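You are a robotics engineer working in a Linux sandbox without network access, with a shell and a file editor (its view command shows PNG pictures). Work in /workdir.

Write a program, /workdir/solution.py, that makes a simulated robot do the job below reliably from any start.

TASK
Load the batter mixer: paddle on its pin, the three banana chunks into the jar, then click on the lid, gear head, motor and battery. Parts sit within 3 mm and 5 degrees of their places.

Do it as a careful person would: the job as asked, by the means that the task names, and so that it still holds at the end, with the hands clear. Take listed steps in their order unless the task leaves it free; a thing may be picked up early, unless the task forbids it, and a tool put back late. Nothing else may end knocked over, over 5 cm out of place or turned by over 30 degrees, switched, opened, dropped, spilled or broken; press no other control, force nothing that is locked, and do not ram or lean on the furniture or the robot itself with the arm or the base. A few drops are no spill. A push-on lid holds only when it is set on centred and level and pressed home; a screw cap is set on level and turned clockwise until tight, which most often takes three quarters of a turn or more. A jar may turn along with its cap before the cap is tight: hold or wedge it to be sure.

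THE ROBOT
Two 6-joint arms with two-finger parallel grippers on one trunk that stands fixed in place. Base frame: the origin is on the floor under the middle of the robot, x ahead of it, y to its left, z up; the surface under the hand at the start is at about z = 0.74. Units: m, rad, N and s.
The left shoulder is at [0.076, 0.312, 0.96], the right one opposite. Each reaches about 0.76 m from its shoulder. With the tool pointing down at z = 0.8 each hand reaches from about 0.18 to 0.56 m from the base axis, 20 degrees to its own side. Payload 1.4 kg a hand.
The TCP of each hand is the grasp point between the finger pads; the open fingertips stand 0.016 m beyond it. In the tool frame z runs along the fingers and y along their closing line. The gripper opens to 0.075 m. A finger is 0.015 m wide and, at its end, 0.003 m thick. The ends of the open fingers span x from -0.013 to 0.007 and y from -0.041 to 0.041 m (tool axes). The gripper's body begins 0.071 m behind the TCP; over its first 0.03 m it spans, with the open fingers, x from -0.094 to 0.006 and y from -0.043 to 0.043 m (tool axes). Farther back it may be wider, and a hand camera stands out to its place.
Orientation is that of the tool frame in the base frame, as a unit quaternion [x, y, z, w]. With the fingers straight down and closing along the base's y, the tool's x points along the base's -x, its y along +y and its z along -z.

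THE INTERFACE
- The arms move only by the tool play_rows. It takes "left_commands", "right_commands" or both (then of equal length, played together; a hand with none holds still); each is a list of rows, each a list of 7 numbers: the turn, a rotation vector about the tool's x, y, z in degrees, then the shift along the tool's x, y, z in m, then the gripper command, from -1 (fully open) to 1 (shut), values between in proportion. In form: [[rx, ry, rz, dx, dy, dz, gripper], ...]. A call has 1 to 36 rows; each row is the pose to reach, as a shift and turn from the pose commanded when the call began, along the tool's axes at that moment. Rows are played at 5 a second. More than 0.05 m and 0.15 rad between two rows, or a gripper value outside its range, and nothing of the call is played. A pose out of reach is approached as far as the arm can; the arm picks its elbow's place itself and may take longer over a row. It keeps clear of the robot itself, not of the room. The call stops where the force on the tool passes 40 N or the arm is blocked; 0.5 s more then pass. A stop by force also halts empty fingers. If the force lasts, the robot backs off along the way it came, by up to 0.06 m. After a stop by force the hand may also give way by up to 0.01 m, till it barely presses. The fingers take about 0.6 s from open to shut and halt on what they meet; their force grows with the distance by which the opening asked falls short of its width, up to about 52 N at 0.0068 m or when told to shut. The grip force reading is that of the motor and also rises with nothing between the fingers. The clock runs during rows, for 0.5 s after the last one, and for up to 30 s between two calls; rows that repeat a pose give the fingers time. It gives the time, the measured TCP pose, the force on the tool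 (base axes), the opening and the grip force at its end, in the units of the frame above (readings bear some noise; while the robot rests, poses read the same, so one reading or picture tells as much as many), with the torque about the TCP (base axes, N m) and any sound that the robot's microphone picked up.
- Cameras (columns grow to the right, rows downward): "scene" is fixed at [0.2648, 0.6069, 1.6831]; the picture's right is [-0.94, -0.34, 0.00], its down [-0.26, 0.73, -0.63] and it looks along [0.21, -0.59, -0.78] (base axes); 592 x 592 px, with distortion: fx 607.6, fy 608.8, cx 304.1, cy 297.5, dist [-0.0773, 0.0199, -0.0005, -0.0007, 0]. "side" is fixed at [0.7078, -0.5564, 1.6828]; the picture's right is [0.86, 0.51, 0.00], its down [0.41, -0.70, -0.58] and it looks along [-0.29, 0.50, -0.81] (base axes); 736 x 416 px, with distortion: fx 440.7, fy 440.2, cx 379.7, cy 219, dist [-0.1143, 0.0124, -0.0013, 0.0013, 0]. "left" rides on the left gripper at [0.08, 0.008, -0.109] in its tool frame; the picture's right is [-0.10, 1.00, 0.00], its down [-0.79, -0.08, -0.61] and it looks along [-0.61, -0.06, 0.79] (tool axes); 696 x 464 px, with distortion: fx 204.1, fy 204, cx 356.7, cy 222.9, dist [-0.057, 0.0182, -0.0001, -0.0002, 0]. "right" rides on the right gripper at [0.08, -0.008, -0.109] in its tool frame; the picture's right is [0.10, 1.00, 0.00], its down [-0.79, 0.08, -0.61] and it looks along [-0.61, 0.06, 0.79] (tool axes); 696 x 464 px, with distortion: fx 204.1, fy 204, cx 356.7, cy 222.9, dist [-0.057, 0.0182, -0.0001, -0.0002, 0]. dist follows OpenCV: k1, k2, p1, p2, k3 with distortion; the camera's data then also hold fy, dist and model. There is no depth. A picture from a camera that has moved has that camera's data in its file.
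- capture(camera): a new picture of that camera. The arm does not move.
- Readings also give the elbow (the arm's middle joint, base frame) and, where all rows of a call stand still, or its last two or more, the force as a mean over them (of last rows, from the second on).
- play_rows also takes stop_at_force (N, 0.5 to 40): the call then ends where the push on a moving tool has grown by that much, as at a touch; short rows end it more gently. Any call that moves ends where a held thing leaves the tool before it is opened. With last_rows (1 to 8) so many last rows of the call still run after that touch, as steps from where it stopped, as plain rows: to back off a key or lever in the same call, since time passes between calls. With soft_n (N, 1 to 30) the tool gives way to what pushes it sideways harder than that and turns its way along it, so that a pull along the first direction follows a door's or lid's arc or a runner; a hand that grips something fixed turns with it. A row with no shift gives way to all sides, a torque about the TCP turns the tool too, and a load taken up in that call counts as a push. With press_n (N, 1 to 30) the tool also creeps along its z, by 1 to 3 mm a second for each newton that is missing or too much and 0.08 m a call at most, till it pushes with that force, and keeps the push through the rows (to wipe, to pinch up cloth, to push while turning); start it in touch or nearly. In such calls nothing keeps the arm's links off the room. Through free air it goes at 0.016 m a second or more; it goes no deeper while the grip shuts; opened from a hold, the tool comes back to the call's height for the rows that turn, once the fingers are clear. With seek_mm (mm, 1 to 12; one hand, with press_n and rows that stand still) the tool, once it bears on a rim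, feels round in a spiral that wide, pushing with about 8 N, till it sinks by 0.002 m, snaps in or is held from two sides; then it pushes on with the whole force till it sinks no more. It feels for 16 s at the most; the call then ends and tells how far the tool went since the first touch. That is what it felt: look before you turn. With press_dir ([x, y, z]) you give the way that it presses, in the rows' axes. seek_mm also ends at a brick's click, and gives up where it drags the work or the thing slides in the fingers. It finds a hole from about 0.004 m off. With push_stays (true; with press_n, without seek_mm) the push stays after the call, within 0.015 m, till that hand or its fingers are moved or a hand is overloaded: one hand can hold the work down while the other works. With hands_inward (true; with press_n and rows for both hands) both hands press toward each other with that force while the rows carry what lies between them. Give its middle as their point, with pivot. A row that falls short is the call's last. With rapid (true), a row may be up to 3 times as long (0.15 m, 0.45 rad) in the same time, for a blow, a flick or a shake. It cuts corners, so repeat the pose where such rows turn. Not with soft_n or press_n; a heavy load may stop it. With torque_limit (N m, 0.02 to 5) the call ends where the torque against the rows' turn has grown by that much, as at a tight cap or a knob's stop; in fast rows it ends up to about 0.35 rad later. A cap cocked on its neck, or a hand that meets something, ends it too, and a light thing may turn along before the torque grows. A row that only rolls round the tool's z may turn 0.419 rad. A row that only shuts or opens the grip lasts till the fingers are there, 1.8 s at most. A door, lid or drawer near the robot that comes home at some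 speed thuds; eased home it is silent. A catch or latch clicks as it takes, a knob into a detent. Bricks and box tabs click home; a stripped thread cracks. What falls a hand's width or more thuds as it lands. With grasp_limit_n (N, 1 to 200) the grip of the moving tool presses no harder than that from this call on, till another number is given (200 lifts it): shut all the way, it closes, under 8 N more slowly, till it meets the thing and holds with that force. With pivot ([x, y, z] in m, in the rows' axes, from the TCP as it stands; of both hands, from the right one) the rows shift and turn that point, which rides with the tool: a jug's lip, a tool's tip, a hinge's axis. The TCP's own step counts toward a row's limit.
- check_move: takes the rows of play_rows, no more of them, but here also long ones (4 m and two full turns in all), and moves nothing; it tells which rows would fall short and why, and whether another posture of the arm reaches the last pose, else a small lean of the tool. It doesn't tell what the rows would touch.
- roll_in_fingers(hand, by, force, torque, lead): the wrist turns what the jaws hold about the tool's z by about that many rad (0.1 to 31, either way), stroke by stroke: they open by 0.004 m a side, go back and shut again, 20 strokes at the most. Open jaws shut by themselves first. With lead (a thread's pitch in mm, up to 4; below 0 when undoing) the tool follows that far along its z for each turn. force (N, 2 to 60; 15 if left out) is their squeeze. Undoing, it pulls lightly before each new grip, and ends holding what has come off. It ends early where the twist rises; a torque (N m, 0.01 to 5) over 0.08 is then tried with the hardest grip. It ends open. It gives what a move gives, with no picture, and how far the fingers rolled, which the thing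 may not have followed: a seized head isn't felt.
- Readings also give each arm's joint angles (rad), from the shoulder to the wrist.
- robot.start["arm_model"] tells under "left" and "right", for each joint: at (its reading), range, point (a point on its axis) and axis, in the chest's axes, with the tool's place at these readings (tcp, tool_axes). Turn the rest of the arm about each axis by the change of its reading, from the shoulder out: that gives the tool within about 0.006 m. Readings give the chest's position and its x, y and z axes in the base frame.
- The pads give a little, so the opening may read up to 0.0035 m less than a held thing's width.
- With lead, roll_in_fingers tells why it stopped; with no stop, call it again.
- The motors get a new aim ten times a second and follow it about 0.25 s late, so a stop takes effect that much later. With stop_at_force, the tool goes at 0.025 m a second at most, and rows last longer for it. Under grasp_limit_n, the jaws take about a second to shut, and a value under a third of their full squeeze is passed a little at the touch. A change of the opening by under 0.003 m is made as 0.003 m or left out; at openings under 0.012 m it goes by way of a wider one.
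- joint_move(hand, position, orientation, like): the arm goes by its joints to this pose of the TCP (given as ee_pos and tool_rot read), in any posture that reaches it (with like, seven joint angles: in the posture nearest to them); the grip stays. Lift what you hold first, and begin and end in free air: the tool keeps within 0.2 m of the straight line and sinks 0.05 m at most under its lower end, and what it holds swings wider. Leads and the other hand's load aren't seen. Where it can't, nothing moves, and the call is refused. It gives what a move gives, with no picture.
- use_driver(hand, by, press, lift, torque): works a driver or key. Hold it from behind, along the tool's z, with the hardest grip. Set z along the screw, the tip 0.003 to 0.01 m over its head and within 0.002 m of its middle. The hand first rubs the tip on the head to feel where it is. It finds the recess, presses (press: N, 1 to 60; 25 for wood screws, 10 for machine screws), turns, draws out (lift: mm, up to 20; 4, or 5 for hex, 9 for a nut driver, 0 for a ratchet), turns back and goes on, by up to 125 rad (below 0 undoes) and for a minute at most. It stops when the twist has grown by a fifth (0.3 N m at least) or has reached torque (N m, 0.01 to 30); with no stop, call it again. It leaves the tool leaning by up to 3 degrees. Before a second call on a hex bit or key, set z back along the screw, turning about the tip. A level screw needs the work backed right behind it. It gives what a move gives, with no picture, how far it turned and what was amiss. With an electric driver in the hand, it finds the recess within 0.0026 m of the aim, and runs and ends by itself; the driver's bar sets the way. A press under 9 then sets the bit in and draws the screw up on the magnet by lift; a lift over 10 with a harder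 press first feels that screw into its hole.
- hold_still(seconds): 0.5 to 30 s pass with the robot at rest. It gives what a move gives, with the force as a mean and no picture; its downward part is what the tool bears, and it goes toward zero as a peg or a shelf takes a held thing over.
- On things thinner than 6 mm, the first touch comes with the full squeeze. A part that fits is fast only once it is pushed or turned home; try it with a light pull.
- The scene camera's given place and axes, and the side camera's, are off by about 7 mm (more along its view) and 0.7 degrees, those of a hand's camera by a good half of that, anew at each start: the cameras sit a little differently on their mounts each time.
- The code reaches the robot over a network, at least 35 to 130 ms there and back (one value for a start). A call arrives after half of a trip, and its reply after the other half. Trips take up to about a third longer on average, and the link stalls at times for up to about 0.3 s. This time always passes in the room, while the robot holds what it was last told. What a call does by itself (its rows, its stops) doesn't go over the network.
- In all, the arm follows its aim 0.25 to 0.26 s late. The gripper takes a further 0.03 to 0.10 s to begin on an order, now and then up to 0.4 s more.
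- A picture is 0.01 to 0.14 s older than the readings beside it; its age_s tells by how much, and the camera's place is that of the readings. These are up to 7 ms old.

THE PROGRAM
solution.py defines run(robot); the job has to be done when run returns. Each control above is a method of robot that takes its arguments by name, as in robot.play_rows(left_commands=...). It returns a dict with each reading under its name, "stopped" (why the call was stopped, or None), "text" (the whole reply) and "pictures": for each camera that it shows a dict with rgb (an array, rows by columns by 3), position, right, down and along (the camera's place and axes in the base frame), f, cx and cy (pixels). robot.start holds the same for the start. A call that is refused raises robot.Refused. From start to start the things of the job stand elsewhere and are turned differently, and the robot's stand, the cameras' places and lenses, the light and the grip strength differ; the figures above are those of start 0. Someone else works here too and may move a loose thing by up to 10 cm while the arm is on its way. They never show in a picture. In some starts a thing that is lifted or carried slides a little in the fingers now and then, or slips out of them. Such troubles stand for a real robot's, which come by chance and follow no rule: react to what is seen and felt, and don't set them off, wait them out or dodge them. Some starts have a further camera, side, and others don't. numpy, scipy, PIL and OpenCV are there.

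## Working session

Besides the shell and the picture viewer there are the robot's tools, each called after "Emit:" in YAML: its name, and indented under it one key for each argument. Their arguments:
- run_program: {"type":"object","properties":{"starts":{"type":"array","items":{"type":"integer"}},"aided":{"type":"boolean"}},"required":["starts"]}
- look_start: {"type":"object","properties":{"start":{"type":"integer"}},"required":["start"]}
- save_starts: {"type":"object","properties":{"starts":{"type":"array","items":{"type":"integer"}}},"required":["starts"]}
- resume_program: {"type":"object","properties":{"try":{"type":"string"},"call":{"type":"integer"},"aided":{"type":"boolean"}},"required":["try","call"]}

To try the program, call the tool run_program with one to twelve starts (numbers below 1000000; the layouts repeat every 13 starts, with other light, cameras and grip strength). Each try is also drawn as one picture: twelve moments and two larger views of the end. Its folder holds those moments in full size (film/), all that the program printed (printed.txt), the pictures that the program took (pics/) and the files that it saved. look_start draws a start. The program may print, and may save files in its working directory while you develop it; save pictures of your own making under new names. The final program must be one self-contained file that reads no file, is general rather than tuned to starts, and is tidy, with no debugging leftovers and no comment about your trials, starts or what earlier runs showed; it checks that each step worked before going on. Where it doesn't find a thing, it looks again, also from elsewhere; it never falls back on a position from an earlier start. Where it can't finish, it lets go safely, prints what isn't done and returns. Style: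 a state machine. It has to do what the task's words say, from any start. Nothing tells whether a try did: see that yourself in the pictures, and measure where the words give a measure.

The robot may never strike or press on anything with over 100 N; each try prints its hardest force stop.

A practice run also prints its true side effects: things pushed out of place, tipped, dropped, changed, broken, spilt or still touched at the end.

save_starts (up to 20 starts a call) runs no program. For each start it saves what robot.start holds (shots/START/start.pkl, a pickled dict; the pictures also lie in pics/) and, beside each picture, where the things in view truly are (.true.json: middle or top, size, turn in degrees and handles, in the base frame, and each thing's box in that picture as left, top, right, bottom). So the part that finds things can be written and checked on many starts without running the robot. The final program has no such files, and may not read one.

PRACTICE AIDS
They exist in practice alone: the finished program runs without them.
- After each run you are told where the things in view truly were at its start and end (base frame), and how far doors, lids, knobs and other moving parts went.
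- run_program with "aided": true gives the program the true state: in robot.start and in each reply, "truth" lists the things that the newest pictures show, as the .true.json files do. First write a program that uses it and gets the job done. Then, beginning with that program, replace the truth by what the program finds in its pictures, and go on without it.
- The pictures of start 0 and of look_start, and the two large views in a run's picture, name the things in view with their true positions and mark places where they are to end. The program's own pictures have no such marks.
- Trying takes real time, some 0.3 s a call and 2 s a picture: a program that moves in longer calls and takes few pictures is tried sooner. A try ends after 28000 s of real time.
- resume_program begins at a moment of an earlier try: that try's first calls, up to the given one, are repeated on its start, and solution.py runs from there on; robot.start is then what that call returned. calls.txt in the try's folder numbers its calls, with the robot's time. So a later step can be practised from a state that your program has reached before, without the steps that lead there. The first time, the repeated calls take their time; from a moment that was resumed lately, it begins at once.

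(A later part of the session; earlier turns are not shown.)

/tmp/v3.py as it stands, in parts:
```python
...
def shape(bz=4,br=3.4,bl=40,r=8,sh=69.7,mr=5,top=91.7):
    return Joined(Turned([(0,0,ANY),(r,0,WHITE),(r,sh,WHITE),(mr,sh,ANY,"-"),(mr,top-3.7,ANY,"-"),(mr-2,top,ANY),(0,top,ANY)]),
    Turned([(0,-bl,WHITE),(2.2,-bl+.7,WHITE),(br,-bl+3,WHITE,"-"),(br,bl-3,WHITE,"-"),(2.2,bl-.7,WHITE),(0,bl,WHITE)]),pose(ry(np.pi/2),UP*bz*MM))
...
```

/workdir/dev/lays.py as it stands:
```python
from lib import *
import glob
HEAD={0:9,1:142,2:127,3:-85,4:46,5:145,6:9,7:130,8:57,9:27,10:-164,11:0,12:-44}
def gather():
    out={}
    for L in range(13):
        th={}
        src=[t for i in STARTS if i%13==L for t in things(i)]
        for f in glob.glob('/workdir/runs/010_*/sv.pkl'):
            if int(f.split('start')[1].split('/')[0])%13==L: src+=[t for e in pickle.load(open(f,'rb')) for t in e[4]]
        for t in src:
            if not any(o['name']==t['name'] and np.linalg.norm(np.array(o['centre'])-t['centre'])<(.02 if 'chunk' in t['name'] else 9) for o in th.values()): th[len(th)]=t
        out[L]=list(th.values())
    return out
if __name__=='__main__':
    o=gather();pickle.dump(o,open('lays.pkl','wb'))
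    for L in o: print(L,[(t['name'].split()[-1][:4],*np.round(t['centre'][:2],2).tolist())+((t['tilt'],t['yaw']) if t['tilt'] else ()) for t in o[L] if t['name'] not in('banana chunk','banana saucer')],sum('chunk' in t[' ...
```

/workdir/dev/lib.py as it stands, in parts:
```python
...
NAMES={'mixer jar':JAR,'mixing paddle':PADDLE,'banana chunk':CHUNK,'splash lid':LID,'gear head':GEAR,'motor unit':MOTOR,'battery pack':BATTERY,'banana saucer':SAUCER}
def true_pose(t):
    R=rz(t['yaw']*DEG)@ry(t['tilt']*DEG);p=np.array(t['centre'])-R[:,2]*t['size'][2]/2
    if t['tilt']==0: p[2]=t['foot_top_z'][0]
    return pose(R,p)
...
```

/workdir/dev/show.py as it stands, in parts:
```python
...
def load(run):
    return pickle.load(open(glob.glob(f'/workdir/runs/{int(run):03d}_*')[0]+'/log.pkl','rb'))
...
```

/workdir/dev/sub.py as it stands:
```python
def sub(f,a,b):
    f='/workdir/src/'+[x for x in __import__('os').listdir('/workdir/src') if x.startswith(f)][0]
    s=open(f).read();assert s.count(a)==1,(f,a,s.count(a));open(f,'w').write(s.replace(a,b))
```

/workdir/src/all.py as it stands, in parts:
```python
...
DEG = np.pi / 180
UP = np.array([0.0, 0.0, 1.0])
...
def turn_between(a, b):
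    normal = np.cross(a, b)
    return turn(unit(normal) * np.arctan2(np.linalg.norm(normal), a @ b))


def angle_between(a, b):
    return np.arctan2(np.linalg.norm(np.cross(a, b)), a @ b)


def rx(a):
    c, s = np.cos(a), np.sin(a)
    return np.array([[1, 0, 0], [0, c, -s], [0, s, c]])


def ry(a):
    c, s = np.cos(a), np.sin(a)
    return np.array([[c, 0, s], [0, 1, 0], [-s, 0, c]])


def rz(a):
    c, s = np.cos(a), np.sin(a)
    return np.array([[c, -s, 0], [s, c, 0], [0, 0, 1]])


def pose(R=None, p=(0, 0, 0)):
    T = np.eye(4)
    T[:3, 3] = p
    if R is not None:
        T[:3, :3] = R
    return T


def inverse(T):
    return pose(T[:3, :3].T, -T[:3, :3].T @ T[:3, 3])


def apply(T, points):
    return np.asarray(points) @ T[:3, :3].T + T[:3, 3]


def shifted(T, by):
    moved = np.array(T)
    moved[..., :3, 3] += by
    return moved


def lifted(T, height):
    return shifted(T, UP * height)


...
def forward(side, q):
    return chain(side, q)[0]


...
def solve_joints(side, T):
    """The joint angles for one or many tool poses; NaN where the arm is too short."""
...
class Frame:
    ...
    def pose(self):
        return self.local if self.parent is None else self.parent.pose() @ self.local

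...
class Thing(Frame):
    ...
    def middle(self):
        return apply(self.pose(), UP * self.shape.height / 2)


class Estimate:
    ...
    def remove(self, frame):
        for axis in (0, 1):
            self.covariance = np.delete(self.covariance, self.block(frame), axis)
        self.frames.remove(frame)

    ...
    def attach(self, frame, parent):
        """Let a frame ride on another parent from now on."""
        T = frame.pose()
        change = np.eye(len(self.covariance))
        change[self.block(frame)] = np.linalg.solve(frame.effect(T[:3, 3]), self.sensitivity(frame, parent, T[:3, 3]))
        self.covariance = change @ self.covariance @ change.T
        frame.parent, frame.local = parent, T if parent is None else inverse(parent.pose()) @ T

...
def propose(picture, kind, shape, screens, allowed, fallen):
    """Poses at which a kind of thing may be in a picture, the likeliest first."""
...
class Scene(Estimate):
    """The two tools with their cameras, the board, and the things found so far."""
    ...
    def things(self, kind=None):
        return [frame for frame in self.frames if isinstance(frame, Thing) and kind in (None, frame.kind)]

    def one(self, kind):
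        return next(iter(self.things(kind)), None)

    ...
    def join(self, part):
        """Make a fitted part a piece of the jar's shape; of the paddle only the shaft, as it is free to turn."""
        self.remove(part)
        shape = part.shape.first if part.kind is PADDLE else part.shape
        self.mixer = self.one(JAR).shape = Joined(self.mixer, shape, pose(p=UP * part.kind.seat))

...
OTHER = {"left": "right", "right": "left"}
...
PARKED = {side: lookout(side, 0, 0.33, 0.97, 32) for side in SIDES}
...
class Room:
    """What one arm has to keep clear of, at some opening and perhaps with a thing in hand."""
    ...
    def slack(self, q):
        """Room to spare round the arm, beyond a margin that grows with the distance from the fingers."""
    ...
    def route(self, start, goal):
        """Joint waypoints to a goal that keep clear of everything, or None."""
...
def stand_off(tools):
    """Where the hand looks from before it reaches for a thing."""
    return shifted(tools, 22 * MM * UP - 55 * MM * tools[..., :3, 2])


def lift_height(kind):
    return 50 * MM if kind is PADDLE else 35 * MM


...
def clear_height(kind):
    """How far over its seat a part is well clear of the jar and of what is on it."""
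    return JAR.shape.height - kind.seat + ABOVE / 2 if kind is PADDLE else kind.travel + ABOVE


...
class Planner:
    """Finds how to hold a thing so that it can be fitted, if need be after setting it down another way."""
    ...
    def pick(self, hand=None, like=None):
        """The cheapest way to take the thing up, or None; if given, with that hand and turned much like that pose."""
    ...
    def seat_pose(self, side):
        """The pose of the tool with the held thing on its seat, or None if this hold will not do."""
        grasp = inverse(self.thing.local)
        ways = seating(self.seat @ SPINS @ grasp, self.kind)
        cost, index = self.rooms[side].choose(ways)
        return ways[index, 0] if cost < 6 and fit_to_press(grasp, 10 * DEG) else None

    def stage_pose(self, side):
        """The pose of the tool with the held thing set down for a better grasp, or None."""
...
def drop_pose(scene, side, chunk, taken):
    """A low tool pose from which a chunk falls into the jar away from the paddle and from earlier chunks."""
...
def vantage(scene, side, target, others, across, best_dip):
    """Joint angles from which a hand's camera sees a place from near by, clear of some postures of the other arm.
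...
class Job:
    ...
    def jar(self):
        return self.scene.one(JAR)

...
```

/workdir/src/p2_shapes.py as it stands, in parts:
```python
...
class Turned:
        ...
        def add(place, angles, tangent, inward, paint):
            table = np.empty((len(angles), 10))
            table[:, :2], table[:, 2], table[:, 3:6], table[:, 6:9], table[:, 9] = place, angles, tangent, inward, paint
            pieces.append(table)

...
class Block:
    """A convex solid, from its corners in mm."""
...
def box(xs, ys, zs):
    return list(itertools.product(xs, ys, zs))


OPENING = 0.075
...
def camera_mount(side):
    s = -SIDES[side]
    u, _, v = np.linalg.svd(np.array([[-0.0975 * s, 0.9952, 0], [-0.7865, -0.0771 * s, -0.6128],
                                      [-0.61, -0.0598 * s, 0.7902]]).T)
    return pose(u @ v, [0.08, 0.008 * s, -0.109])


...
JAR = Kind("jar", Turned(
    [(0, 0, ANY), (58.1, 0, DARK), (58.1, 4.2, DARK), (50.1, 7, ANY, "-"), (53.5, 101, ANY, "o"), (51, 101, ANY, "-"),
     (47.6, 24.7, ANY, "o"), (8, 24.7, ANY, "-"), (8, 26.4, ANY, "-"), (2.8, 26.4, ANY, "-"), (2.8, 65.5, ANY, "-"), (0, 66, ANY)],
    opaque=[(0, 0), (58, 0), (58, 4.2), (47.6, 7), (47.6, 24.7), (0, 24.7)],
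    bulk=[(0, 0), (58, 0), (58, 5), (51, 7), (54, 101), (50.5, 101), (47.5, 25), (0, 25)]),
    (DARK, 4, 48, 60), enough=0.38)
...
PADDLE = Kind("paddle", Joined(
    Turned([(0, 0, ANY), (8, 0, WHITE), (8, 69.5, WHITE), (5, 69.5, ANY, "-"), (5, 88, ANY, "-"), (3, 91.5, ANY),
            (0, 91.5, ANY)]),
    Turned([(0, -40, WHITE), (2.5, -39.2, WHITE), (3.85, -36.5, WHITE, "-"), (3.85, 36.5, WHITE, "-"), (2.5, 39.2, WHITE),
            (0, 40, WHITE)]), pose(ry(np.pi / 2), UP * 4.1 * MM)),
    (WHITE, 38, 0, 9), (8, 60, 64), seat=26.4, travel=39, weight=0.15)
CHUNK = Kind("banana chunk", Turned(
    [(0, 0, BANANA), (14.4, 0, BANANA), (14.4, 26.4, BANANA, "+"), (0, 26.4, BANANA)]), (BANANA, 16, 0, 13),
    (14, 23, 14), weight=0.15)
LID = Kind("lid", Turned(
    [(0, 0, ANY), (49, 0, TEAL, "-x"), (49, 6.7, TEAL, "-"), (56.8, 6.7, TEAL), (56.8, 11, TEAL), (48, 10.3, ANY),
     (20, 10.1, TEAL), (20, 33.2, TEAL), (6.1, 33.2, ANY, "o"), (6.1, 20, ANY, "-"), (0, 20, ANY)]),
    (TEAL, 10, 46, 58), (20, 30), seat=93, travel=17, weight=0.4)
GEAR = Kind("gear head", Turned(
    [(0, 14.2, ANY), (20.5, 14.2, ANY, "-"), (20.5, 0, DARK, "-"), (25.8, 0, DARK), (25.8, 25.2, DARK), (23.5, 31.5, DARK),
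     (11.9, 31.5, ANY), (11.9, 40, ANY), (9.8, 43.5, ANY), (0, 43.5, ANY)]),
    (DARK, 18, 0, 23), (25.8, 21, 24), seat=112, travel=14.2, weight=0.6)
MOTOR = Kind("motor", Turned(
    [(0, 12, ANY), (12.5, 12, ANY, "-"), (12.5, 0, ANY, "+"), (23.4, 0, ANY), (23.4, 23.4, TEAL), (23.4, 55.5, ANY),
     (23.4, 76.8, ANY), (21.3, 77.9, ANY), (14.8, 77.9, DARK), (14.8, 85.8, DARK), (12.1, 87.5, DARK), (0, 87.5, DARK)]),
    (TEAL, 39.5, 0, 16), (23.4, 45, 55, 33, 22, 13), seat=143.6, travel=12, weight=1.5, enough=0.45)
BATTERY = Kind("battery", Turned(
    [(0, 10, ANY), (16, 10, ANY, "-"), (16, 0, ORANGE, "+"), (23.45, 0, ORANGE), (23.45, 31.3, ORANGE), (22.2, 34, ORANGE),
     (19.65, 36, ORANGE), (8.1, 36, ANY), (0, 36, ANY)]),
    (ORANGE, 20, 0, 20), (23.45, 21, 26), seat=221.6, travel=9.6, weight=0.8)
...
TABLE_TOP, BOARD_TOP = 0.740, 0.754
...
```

```bash
cd /workdir/dev; python3 - <<'E'
from sub import sub
sub('p3','''            for rank, T in enumerate([*guesses, *propose(picture, kind, shape, screens, vacant, fallen)[:8]]):
''','''            places = [*guesses, *propose(picture, kind, shape, screens, vacant, fallen)[:8]]
            places += [T @ pose(rx(np.pi), UP * 2 * kind.patch[0]) for T in places[:3] if abs(T[2, 2]) < 0.2]
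            for rank, T in enumerate(places):
''')
E
cat > t7.py <<'E'
from lays import *
from multiprocessing import Pool
LY=pickle.load(open('lays.pkl','rb'));HEAD={0:7,1:142,2:127,3:-86,4:-131,5:147,6:9,7:129,8:54,9:-154,10:-163,11:-141,12:-45}
def build(L,flip=0,rng=None,jit=0):
    S=Scene(PARKED)
    for t in LY[L]:
        if 'board' in t['name']: S.board=pose(rz((t['yaw']+90)*DEG),(*t['centre'][:2],BOARD_TOP))
        k=NAMES.get(t['name'])
        if not k: continue
        T=true_pose(t)
        if k is MOTOR: R=rz((HEAD[L]+flip)*DEG)@ry(np.pi/2);T=pose(R,np.array(t['centre'])-R[:,2]*.044)
        if t['tilt'] and k is not MOTOR:
            if t['tilt']<60: R=rz((-136 if k is GEAR else -90)*DEG)@ry(t['tilt']*DEG);T=pose(R,np.array(t['centre'])-R[:,2]*k.shape.height/2)
        S.add(Thing(k,T))
    if rng is not None:
        d=np.append(rng.normal(0,.008,2),0);S.board=shifted(S.board,d+np.append(rng.normal(0,.005,2),0))
        for t in S.things(): t.local=shifted(t.local,d+np.append(rng.normal(0,.002,2),0))
    return S
def desc(side,T):
    q=solve_joints(side,T);return f"t{angle_between(T[:3,2],-UP)/DEG:.0f} s{q[0]/DEG:.0f} e{q[2]/DEG:.0f} y{q[4]/DEG-90:.0f} r{q[5]/DEG:.0f}"
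def handle(S,t,taken):
    k=t.kind;txt='';jar=S.one(JAR)
    for rounds in range(4):
        P=Planner(S,t);pk=P.pick()
        if pk is None: return txt+' NO PICK'
        cost,side,G,op,staged=pk;T=t.pose()@G;th=np.arctan2(-G[2,0],-G[2,2])/DEG
        txt+=f' | {side} c{cost:.1f} sk{np.arcsin(G[2,1])/DEG:.0f} th{th:.0f} h{G[2,3]*1000:.0f} [{desc(side,T)}] sl{Room(S,side,op,close=[t]).slack(solve_joints(side,T))*1000:.0f}'
        q0=solve_joints(side,stand_off(T));r=Room(S,side,op).route(PARKED[side],q0);txt+=f' R{r and len(r)}'
        S.tools[side].joints=solve_joints(side,T);S.attach(t,S.tools[side]);q1=solve_joints(side,lifted(T,lift_height(k)));S.tools[side].joints=q1
        if abs(G[2,1])>.05: a=t.local[:3,2];c=t.local[:3,3]-a*(t.local[:3,3]@a);t.local=pose(turn_between(a,a*[1,0,1]),c*[1,0,1])@shifted(t.local,-c)
        P=Planner(S,t)
        if k is CHUNK: D=drop_pose(S,side,t,taken);up=.065
        else:
            D=None if staged else P.seat_pose(side);up=clear_height(k)
            if D is None: D=P.stage_pose(side);staged=True;up=lift_height(k)
        if D is None: S.attach(t,None);S.tools[side].joints=PARKED[side];return txt+' NO PLACE'
        q2=solve_joints(side,lifted(D,up));r=Room(S,side,2*k.grip_radius).route(q1,q2);txt+=f" -> {'STAGE' if staged else ''}[{desc(side,D)}] R{r and len(r)}"
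        S.tools[side].joints=solve_joints(side,D)
        if staged: txt+=f" at{(t.middle()*100).round().astype(int)}{'up' if t.pose()[2,2]>.5 else 'h%.0f'%(np.arctan2(t.pose()[1,2],t.pose()[0,2])/DEG)}"
        if k is CHUNK: taken.append(apply(inverse(jar.pose()),t.middle()))
        elif not staged:
            tg=apply(t.pose(),UP*k.travel);v=vantage(S,OTHER[side],tg,[solve_joints(side,lifted(D,k.travel)),solve_joints(side,D),q2],tg-S.cameras[side].pose()[:3,3],26 if k is PADDLE else 14)
            if v is None: txt+=' NO VANT'
            else:
                C=forward(OTHER[side],v)@camera_mount(OTHER[side]);a=(tg-C[:3,3]);b=tg-S.cameras[side].pose()[:3,3]
                S.tools[side].joints=q2;r=Room(S,OTHER[side],OPENING).route(PARKED[OTHER[side]],v);S.tools[side].joints=solve_joints(side,D)
                txt+=f' V d{np.linalg.norm(a):.2f} a{angle_between(a*[1,1,0],b*[1,1,0])/DEG:.0f} R{r and len(r)}'
        S.attach(t,None);S.tools[side].joints=PARKED[side]
        if not staged: break
    return txt
def job(L):
    S=build(L%13,180*(L//13%2),np.random.default_rng(L) if L>=26 else None);out=[];taken=[]
    for k in (PADDLE,CHUNK,CHUNK,CHUNK,LID,GEAR,MOTOR,BATTERY):
        t=min(S.things(k),key=lambda x:x.middle()[0]);t0=time.time()
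        if k.name[:3] in ONLY: out.append(f'L{L%13}{"f" if L//13%2 else ""} {k.name[:5]:5} {(t.middle()[:2]*100).round().astype(int)}'+handle(S,t,taken)+f' {time.time()-t0:.0f}s')
        if k is CHUNK: S.remove(t)
        else: S.join(t)
    return out
ONLY=' '.join(sys.argv[2:]) or 'pad ban lid gea mot bat'
if __name__=='__main__':
    with Pool(2) as p:
        for o in p.imap(job,eval(sys.argv[1])): print('\n'.join(o))
E
OMP_NUM_THREADS=1 python3 t7.py "range(26)" mot
```

```text
L0 motor [ 68 -10] | right c4.3 sk0 th130 h42 [t41 s17 e39 y-1 r14] sl2 RNone -> STAGE[t40 s16 e151 y-9 r-11] RNone at[ 37 -19  76]h30 | right c0.2 sk-0 th70 h45 [t20 s22 e80 y3 r-8] sl4 R3 -> [t70 s32 e96 y-5 r-2] R3 V d0.22 a92 R1 6s
L1 motor [ 59 -18] | right c2.6 sk0 th-40 h45 [t50 s21 e81 y41 r47] sl3 R3 -> STAGE[t40 s-0 e94 y-24 r33] RNone at[ 33 -21  78]up | left c0.0 sk-0 th45 h45 [t45 s63 e86 y2 r2] sl3 RNone -> [t45 s32 e75 y1 r1] RNone V d0.22 a83 R1 6s
L2 motor [57 10] | left c2.5 sk-0 th-45 h45 [t45 s16 e87 y-25 r-28] sl3 R3 -> STAGE[t45 s49 e93 y34 r-41] RNone at[33 16 78]up | right c0.0 sk0 th45 h45 [t45 s59 e99 y-1 r-1] sl4 R3 -> [t45 s22 e82 y-1 r-1] RNone V d0.22 a86 R3 5s
L3 motor [53 -7] | right c0.7 sk-0 th60 h45 [t30 s13 e64 y-30 r100] sl4 RNone -> [t60 s42 e81 y-5 r-3] RNone V d0.22 a91 R1 3s
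L4 motor [ 62 -18] | right c2.5 sk-0 th-40 h45 [t50 s5 e80 y-32 r-32] sl3 RNone -> STAGE[t40 s20 e99 y24 r-33] RNone at[ 33 -30  78]up | left c0.1 sk0 th55 h45 [t55 s67 e65 y6 r4] sl4 RNone -> [t55 s32 e81 y3 r2] RNone V d0.22 a81 R1 6s
L5 motor [ 61 -13] | right c2.7 sk-0 th-40 h45 [t50 s26 e65 y41 r47] sl4 RNone -> STAGE[t40 s1 e93 y-25 r34] RNone at[ 33 -20  78]up | left c0.0 sk0 th45 h45 [t45 s62 e89 y1 r1] sl4 R3 -> [t45 s30 e85 y-4 r-4] RNone V d0.22 a88 R1 6s
L6 motor [66  4] | right c17.3 sk-19 th138 h47 [t57 s25 e35 y-15 r14] sl-4 RNone -> STAGE[t49 s56 e98 y12 r26] RNone at[38 15 76]h30 | left c0.3 sk-0 th65 h45 [t25 s13 e81 y-17 r40] sl3 R3 -> [t65 s29 e114 y6 r3] R3 V d0.22 a85 R1 10s
L7 motor [59 -8] | right c3.7 sk10 th-62 h50 [t31 s26 e56 y24 r65] sl4 RNone -> STAGE[t30 s60 e87 y-6 r-31] RNone at[32 15 76]h-90 | left c0.2 sk0 th55 h45 [t35 s47 e92 y23 r-38] sl5 R3 -> [t55 s28 e97 y5 r3] R3 V d0.22 a85 R3 8s
L8 motor [ 62 -10] | right c6.0 sk9 th133 h42 [t44 s11 e42 y-35 r-16] sl-1 RNone -> STAGE[t43 s62 e87 y1 r2] RNone at[33 20 76]h60 | left c0.3 sk0 th60 h45 [t30 s-1 e114 y-25 r55] sl5 R1 -> [t60 s46 e78 y3 r2] R3 V d0.22 a85 R1 8s
L9 motor [ 50 -16] | right c2.2 sk0 th-40 h45 [t50 s15 e126 y-8 r-7] sl6 R1 -> STAGE[t40 s31 e100 y24 r-32] R3 at[ 32 -25  78]up | left c0.1 sk-0 th45 h45 [t45 s66 e73 y4 r4] sl3 RNone -> [t45 s37 e77 y-0 r-0] RNone V d0.22 a90 R1 6s
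L10 motor [ 53 -16] | left c2.1 sk-0 th55 h51 [t40 s55 e34 y27 r-109] sl1 RNone -> [t55 s26 e96 y1 r1] RNone V d0.22 a88 R3 3s
L11 motor [ 57 -26] | right c2.6 sk0 th-55 h45 [t35 s0 e87 y-21 r-33] sl4 R1 -> STAGE[t35 s47 e126 y-7 r-10] RNone at[33  1 76]h-120 | left c0.5 sk0 th65 h45 [t25 s61 e78 y21 r-56] sl3 RNone -> [t65 s38 e65 y-1 r-1] RNone V d0.22 a83 R1 5s
L12 motor [ 60 -12] | right c3.7 sk0 th90 h45 [t20 s11 e45 y-11 r57] sl2 RNone -> STAGE[t10 s5 e127 y-10 r5] RNone at[ 32 -24  76]h-0 | right c0.1 sk-0 th60 h45 [t30 s9 e92 y-4 r7] sl5 R1 -> [t60 s38 e78 y-5 r-3] RNone V d0.22 a87 R1 6s
L0f motor [ 68 -10] | right c3.1 sk20 th-40 h45 [t50 s16 e60 y-8 r-7] sl4 RNone -> STAGE[t40 s-0 e86 y-29 r42] RNone at[ 37 -19  78]up | left c0.1 sk0 th45 h45 [t45 s57 e83 y-2 r-2] sl3 R3 -> [t45 s27 e72 y-4 r-4] RNone V d0.22 a85 R1 7s
L1f motor [ 59 -18] | right c3.5 sk0 th105 h44 [t18 s10 e55 y5 r49] sl2 RNone -> STAGE[t15 s19 e137 y-3 r-11] RNone at[ 33 -21  76]h30 | right c0.1 sk-0 th65 h45 [t25 s22 e92 y3 r-7] sl5 R1 -> [t65 s33 e102 y3 r1] R3 V d0.22 a83 R1 6s
L2f motor [57 10] | left c3.3 sk0 th115 h45 [t25 s19 e55 y-13 r-31] sl4 RNone -> STAGE[t25 s39 e126 y-9 r-19] RNone at[34  6 76]h-60 | left c0.3 sk0 th75 h45 [t15 s44 e74 y4 r-15] sl3 R3 -> [t75 s38 e88 y1 r0] R3 V d0.22 a91 R1 5s
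L3f motor [53 -7] | right c1.4 sk0 th75 h48 [t25 s38 e50 y23 r-55] sl1 RNone -> [t75 s42 e101 y-6 r-2] RNone V d0.22 a91 R1 3s
L4f motor [ 62 -18] | right c3.6 sk-0 th120 h45 [t30 s9 e48 y-19 r-36] sl4 RNone -> STAGE[t30 s34 e137 y-13 r-23] RNone at[ 33 -10  76]h60 | right c0.2 sk0 th70 h45 [t20 s42 e80 y6 r-17] sl4 R3 -> [t70 s29 e102 y-2 r-1] R3 V d0.22 a86 R1 5s
L5f motor [ 61 -12] | right c4.0 sk0 th115 h41 [t27 s18 e50 y13 r51] sl4 RNone -> STAGE[t25 s34 e133 y-11 r-24] RNone at[ 33 -10  76]h60 | right c0.2 sk-0 th70 h45 [t20 s42 e80 y6 r-17] sl4 R3 -> [t70 s36 e108 y1 r0] R3 V d0.22 a89 R1 6s
L6f motor [67  5] | right c15.5 sk19 th-42 h41 [t57 s25 e35 y-15 r14] sl-4 RNone -> STAGE[t42 s32 e95 y34 r-49] RNone at[ 38 -25  78]up | left c0.2 sk-0 th60 h45 [t60 s60 e81 y-0 r-0] sl4 RNone -> [t60 s28 e109 y6 r3] RNone V d0.22 a85 R1 8s
L7f motor [59 -8] | right c3.7 sk-0 th90 h45 [t20 s16 e50 y-8 r68] sl2 RNone -> STAGE[t10 s4 e119 y-10 r4] RNone at[ 34 -25  76]h-0 | right c0.1 sk0 th65 h45 [t25 s7 e88 y-3 r7] sl5 R1 -> [t65 s36 e91 y-2 r-1] RNone V d0.22 a91 R1 7s
L8f motor [ 62 -10] | right c4.0 sk-0 th-50 h16 [t40 s17 e44 y-23 r-30] sl1 RNone -> STAGE[t40 s46 e125 y-9 r-10] RNone at[33  0 76]h-120 | left c0.4 sk0 th60 h45 [t30 s63 e68 y25 r-53] sl4 RNone -> [t60 s46 e78 y3 r2] RNone V d0.22 a85 R1 8s
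L9f motor [ 50 -16] | right c3.1 sk0 th95 h45 [t11 s14 e58 y-11 r-11] sl3 RNone -> STAGE[t5 s13 e131 y-1 r-17] RNone at[ 32 -25  76]h30 | right c0.1 sk0 th60 h45 [t30 s17 e94 y6 r-11] sl5 R1 -> [t60 s30 e111 y-3 r-2] R3 V d0.22 a96 R1 7s
L10f motor [ 53 -16] | right c2.8 sk-0 th100 h45 [t10 s17 e58 y-0 r-0] sl4 RNone -> STAGE[t10 s1 e128 y0 r1] RNone at[ 35 -30  76]h0 | right c0.1 sk-0 th65 h45 [t25 s0 e86 y-0 r0] sl5 R1 -> [t65 s36 e88 y1 r0] RNone V d0.22 a88 R1 5s
L11f motor [ 57 -26] | right c3.3 sk-0 th115 h45 [t25 s3 e73 y-15 r-34] sl3 RNone -> STAGE[t25 s36 e130 y-10 r-22] RNone at[33 -9 76]h60 | right c0.2 sk0 th70 h45 [t20 s43 e76 y6 r-16] sl4 R3 -> [t70 s19 e112 y-1 r-0] R3 V d0.22 a84 R3 5s
L12f motor [ 60 -13] | right c0.8 sk0 th60 h45 [t30 s30 e50 y29 r-107] sl5 RNone -> [t60 s38 e78 y-5 r-3] RNone V d0.22 a87 R1 3s
```

```bash
cd /workdir/dev; python3 - <<'E'
from sub import sub
sub('p2','UPPER_LINK = Block(box((-42, 42), (-42, 42), (-30, 300)), 60)','UPPER_LINK = Block(box((-42, 42), (-42, 42), (70, 300)), 60)')
E
OMP_NUM_THREADS=1 python3 t7.py "range(13)" mot bat gea
```

```text
L0 gear  [ 50 -39] | right c0.1 sk0 th50 h21 [t50 s-13 e130 y-2 r-2] sl4 R1 -> [t50 s33 e75 y-4 r-3] R3 V d0.22 a91 R1 2s
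L0 motor [ 68 -10] | right c4.3 sk0 th130 h42 [t41 s17 e39 y-1 r14] sl2 R1 -> STAGE[t40 s58 e71 y-1 r-1] R3 at[37 21 76]h60 | left c0.3 sk-0 th60 h45 [t30 s-2 e101 y-25 r54] sl5 R1 -> [t60 s27 e96 y-5 r-3] R3 V d0.22 a85 R1 5s
L0 batte [ 50 -12] | left c0.1 sk0 th55 h21 [t55 s44 e85 y1 r1] sl4 R3 -> [t55 s27 e80 y-4 r-3] R3 V d0.22 a85 R1 2s
L1 gear  [ 49 -43] | right c0.1 sk0 th55 h21 [t55 s-18 e134 y-3 r-2] sl4 R1 -> [t55 s33 e95 y3 r2] R3 V d0.22 a113 R1 2s
L1 motor [ 59 -18] | right c2.6 sk0 th-40 h45 [t50 s21 e81 y41 r47] sl6 R1 -> STAGE[t40 s-0 e94 y-24 r33] R3 at[ 33 -21  78]up | left c0.0 sk-0 th45 h45 [t45 s63 e86 y2 r2] sl8 R1 -> [t45 s32 e75 y1 r1] R3 V d0.22 a83 R1 5s
L1 batte [ 59 -37] | right c0.1 sk0 th50 h21 [t50 s-6 e105 y4 r3] sl4 R1 -> [t50 s33 e71 y2 r2] R3 V d0.22 a83 R1 1s
L2 gear  [ 45 -27] | right c0.1 sk0 th45 h21 [t45 s5 e141 y1 r1] sl3 R1 -> [t45 s22 e89 y-1 r-1] R3 V d0.22 a86 R1 2s
L2 motor [57 10] | left c2.4 sk-0 th-45 h45 [t45 s16 e87 y-25 r-28] sl5 R1 -> STAGE[t45 s49 e93 y34 r-41] R3 at[33 16 78]up | right c0.0 sk0 th40 h45 [t40 s59 e92 y-0 r-1] sl8 R1 -> [t40 s22 e73 y-1 r-1] R3 V d0.22 a86 R1 5s
L2 batte [ 57 -44] | right c0.1 sk0 th50 h21 [t50 s-14 e107 y4 r3] sl4 R1 -> [t50 s22 e80 y-1 r-1] R3 V d0.22 a86 R1 1s
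L3 gear  [ 59 -15] | right c0.2 sk0 th50 h21 [t50 s12 e99 y-18 r-16] sl3 R1 -> [t50 s42 e72 y-4 r-4] R3 V d0.22 a91 R1 2s
L3 motor [53 -7] | right c0.7 sk-0 th60 h45 [t30 s13 e64 y-30 r100] sl5 R1 -> [t60 s42 e81 y-5 r-3] R3 V d0.22 a91 R1 3s
L3 batte [ 58 -34] | right c0.4 sk0 th60 h26 [t45 s-5 e106 y12 r42] sl4 R1 -> [t60 s42 e71 y-5 r-3] R3 V d0.22 a91 R1 1s
L4 gear  [ 44 -39] | right c0.1 sk0 th45 h21 [t45 s-15 e139 y-3 r-3] sl3 R1 -> [t45 s30 e75 y-2 r-2] R3 V d0.22 a85 R1 2s
L4 motor [ 62 -18] | right c2.4 sk-0 th-40 h45 [t50 s5 e80 y-32 r-32] sl6 R1 -> STAGE[t40 s20 e99 y24 r-33] R3 at[ 33 -30  78]up | left c0.0 sk0 th55 h45 [t55 s67 e65 y6 r4] sl8 RNone -> [t55 s32 e81 y3 r2] RNone V d0.22 a81 R1 6s
L4 batte [ 61 -37] | right c0.1 sk0 th50 h21 [t50 s-6 e99 y3 r3] sl4 R1 -> [t50 s30 e64 y-2 r-1] R3 V d0.22 a85 R1 1s
L5 gear  [ 44 -45] | right c0.4 sk0 th40 h24 [t56 s-33 e138 y-28 r5] sl3 R1 -> [t40 s36 e74 y0 r0] R3 V d0.22 a88 R1 2s
L5 motor [ 61 -13] | right c2.6 sk-0 th-40 h45 [t50 s26 e65 y41 r47] sl6 R1 -> STAGE[t40 s1 e93 y-25 r34] R3 at[ 33 -20  78]up | left c0.0 sk0 th40 h45 [t40 s62 e81 y1 r1] sl8 R1 -> [t40 s30 e77 y-3 r-4] R3 V d0.22 a88 R1 5s
L5 batte [ 57 -39] | right c0.1 sk0 th50 h21 [t50 s-10 e112 y-2 r-2] sl4 R1 -> [t50 s36 e73 y0 r0] R3 V d0.22 a88 R1 1s
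L6 gear  [ 50 -35] | right c0.1 sk0 th50 h21 [t50 s-5 e133 y4 r3] sl4 R1 -> [t50 s38 e80 y-0 r-0] R3 V d0.22 a91 R1 2s
L6 motor [66  4] | right c17.3 sk-19 th138 h47 [t57 s25 e35 y-15 r14] sl-4 R1 -> STAGE[t49 s56 e98 y12 r26] R3 at[38 15 76]h30 | left c0.2 sk-0 th65 h45 [t25 s13 e81 y-17 r40] sl5 R1 -> [t65 s29 e114 y6 r3] R3 V d0.22 a85 R1 9s
L6 batte [ 57 -35] | right c0.0 sk0 th55 h21 [t55 s-7 e116 y-5 r-3] sl4 R1 -> [t55 s38 e72 y-0 r-0] R3 V d0.22 a91 R1 2s
L7 gear  [ 49 -35] | right c0.1 sk0 th50 h21 [t50 s-8 e133 y-3 r-2] sl4 R1 -> [t50 s36 e76 y-2 r-1] R3 V d0.22 a91 R1 2s
L7 motor [59 -8] | right c3.6 sk10 th-62 h50 [t31 s26 e56 y24 r65] sl6 R1 -> STAGE[t30 s60 e87 y-6 r-31] R3 at[32 15 76]h-90 | left c0.2 sk0 th55 h45 [t35 s47 e92 y23 r-38] sl5 R1 -> [t55 s28 e97 y5 r3] R3 V d0.22 a85 R1 7s
L7 batte [ 61 -17] | right c0.4 sk0 th50 h21 [t50 s12 e96 y-2 r-2] sl4 R1 -> [t50 s36 e56 y-2 r-1] R3 V d0.22 a91 R1 2s
L8 gear  [ 44 -55] | right c0.4 sk0 th25 h24 [t16 s-39 e97 y-2 r60] sl4 R1 -> [t25 s21 e85 y1 r2] R3 V d0.26 a82 R1 1s
L8 motor [ 62 -10] | right c6.0 sk9 th133 h42 [t44 s11 e42 y-35 r-16] sl-1 R3 -> STAGE[t43 s62 e87 y1 r2] RNone at[33 20 76]h60 | left c0.3 sk0 th60 h45 [t30 s-1 e114 y-25 r55] sl5 R1 -> [t60 s46 e78 y3 r2] R3 V d0.22 a85 R1 8s
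L8 batte [ 64 -39] | right c0.1 sk0 th50 h21 [t50 s-9 e89 y1 r1] sl4 R1 -> [t50 s21 e103 y2 r2] R3 V d0.22 a91 R1 1s
L9 gear  [ 61 -42] | right c0.1 sk0 th50 h21 [t50 s-12 e97 y1 r1] sl4 R1 -> [t50 s30 e105 y-2 r-2] R3 V d0.22 a86 R1 2s
L9 motor [ 50 -16] | right c2.2 sk0 th-40 h45 [t50 s15 e126 y-8 r-7] sl6 R1 -> STAGE[t40 s31 e100 y24 r-32] R3 at[ 32 -25  78]up | left c0.0 sk-0 th45 h45 [t45 s66 e73 y4 r4] sl8 RNone -> [t45 s37 e77 y-0 r-0] RNone V d0.22 a90 R1 7s
L9 batte [ 56 -31] | right c0.1 sk0 th50 h21 [t50 s-1 e114 y1 r1] sl4 R1 -> [t50 s30 e89 y-2 r-2] R3 V d0.22 a86 R1 2s
L10 gear  [ 65 -36] | right c0.1 sk0 th50 h21 [t50 s-5 e86 y3 r2] sl4 R1 -> [t50 s36 e72 y1 r0] R3 V d0.22 a88 R1 2s
L10 motor [ 53 -16] | left c2.1 sk-0 th55 h51 [t40 s55 e34 y27 r-109] sl1 R3 -> [t55 s26 e96 y1 r1] R3 V d0.22 a88 R1 2s
L10 batte [ 53 -47] | right c2.9 sk0 th105 h21 [t13 s-21 e61 y7 r32] sl4 R1 -> STAGE[t15 s1 e133 y0 r1] R1 at[ 35 -30  76]h0 | right c0.1 sk0 th65 h21 [t25 s0 e86 y-0 r0] sl5 R1 -> [t65 s36 e81 y1 r0] R3 V d0.22 a78 R1 2s
L11 gear  [ 58 -39] | right c0.1 sk0 th50 h21 [t50 s-6 e107 y15 r13] sl4 R1 -> [t50 s19 e94 y-1 r-1] R3 V d0.22 a83 R1 1s
L11 motor [ 57 -26] | right c2.5 sk0 th-55 h45 [t35 s0 e87 y-21 r-33] sl4 R1 -> STAGE[t35 s47 e126 y-7 r-10] R3 at[33  1 76]h-120 | left c0.3 sk0 th65 h45 [t25 s61 e78 y21 r-56] sl5 R1 -> [t65 s38 e65 y-1 r-1] R3 V d0.22 a83 R1 5s
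L11 batte [ 47 -40] | right c0.1 sk0 th50 h21 [t50 s-14 e137 y2 r1] sl4 R1 -> [t50 s19 e77 y-1 r-1] R3 V d0.22 a83 R1 1s
L12 gear  [ 57 -22] | right c0.1 sk0 th50 h21 [t50 s8 e112 y-3 r-3] sl4 R1 -> [t50 s38 e68 y-4 r-4] R3 V d0.22 a87 R1 2s
L12 motor [ 60 -12] | right c3.7 sk0 th95 h44 [t21 s12 e54 y-6 r59] sl1 R1 -> STAGE[t11 s20 e133 y9 r-11] R1 at[ 32 -24  76]h30 | right c0.1 sk-0 th60 h45 [t30 s18 e93 y6 r-10] sl5 R1 -> [t60 s38 e78 y-5 r-3] R3 V d0.22 a87 R1 5s
L12 batte [ 54 -36] | right c0.3 sk0 th55 h21 [t55 s-14 e121 y-24 r-19] sl4 R1 -> [t55 s38 e59 y-5 r-3] R3 V d0.22 a87 R1 1s
```

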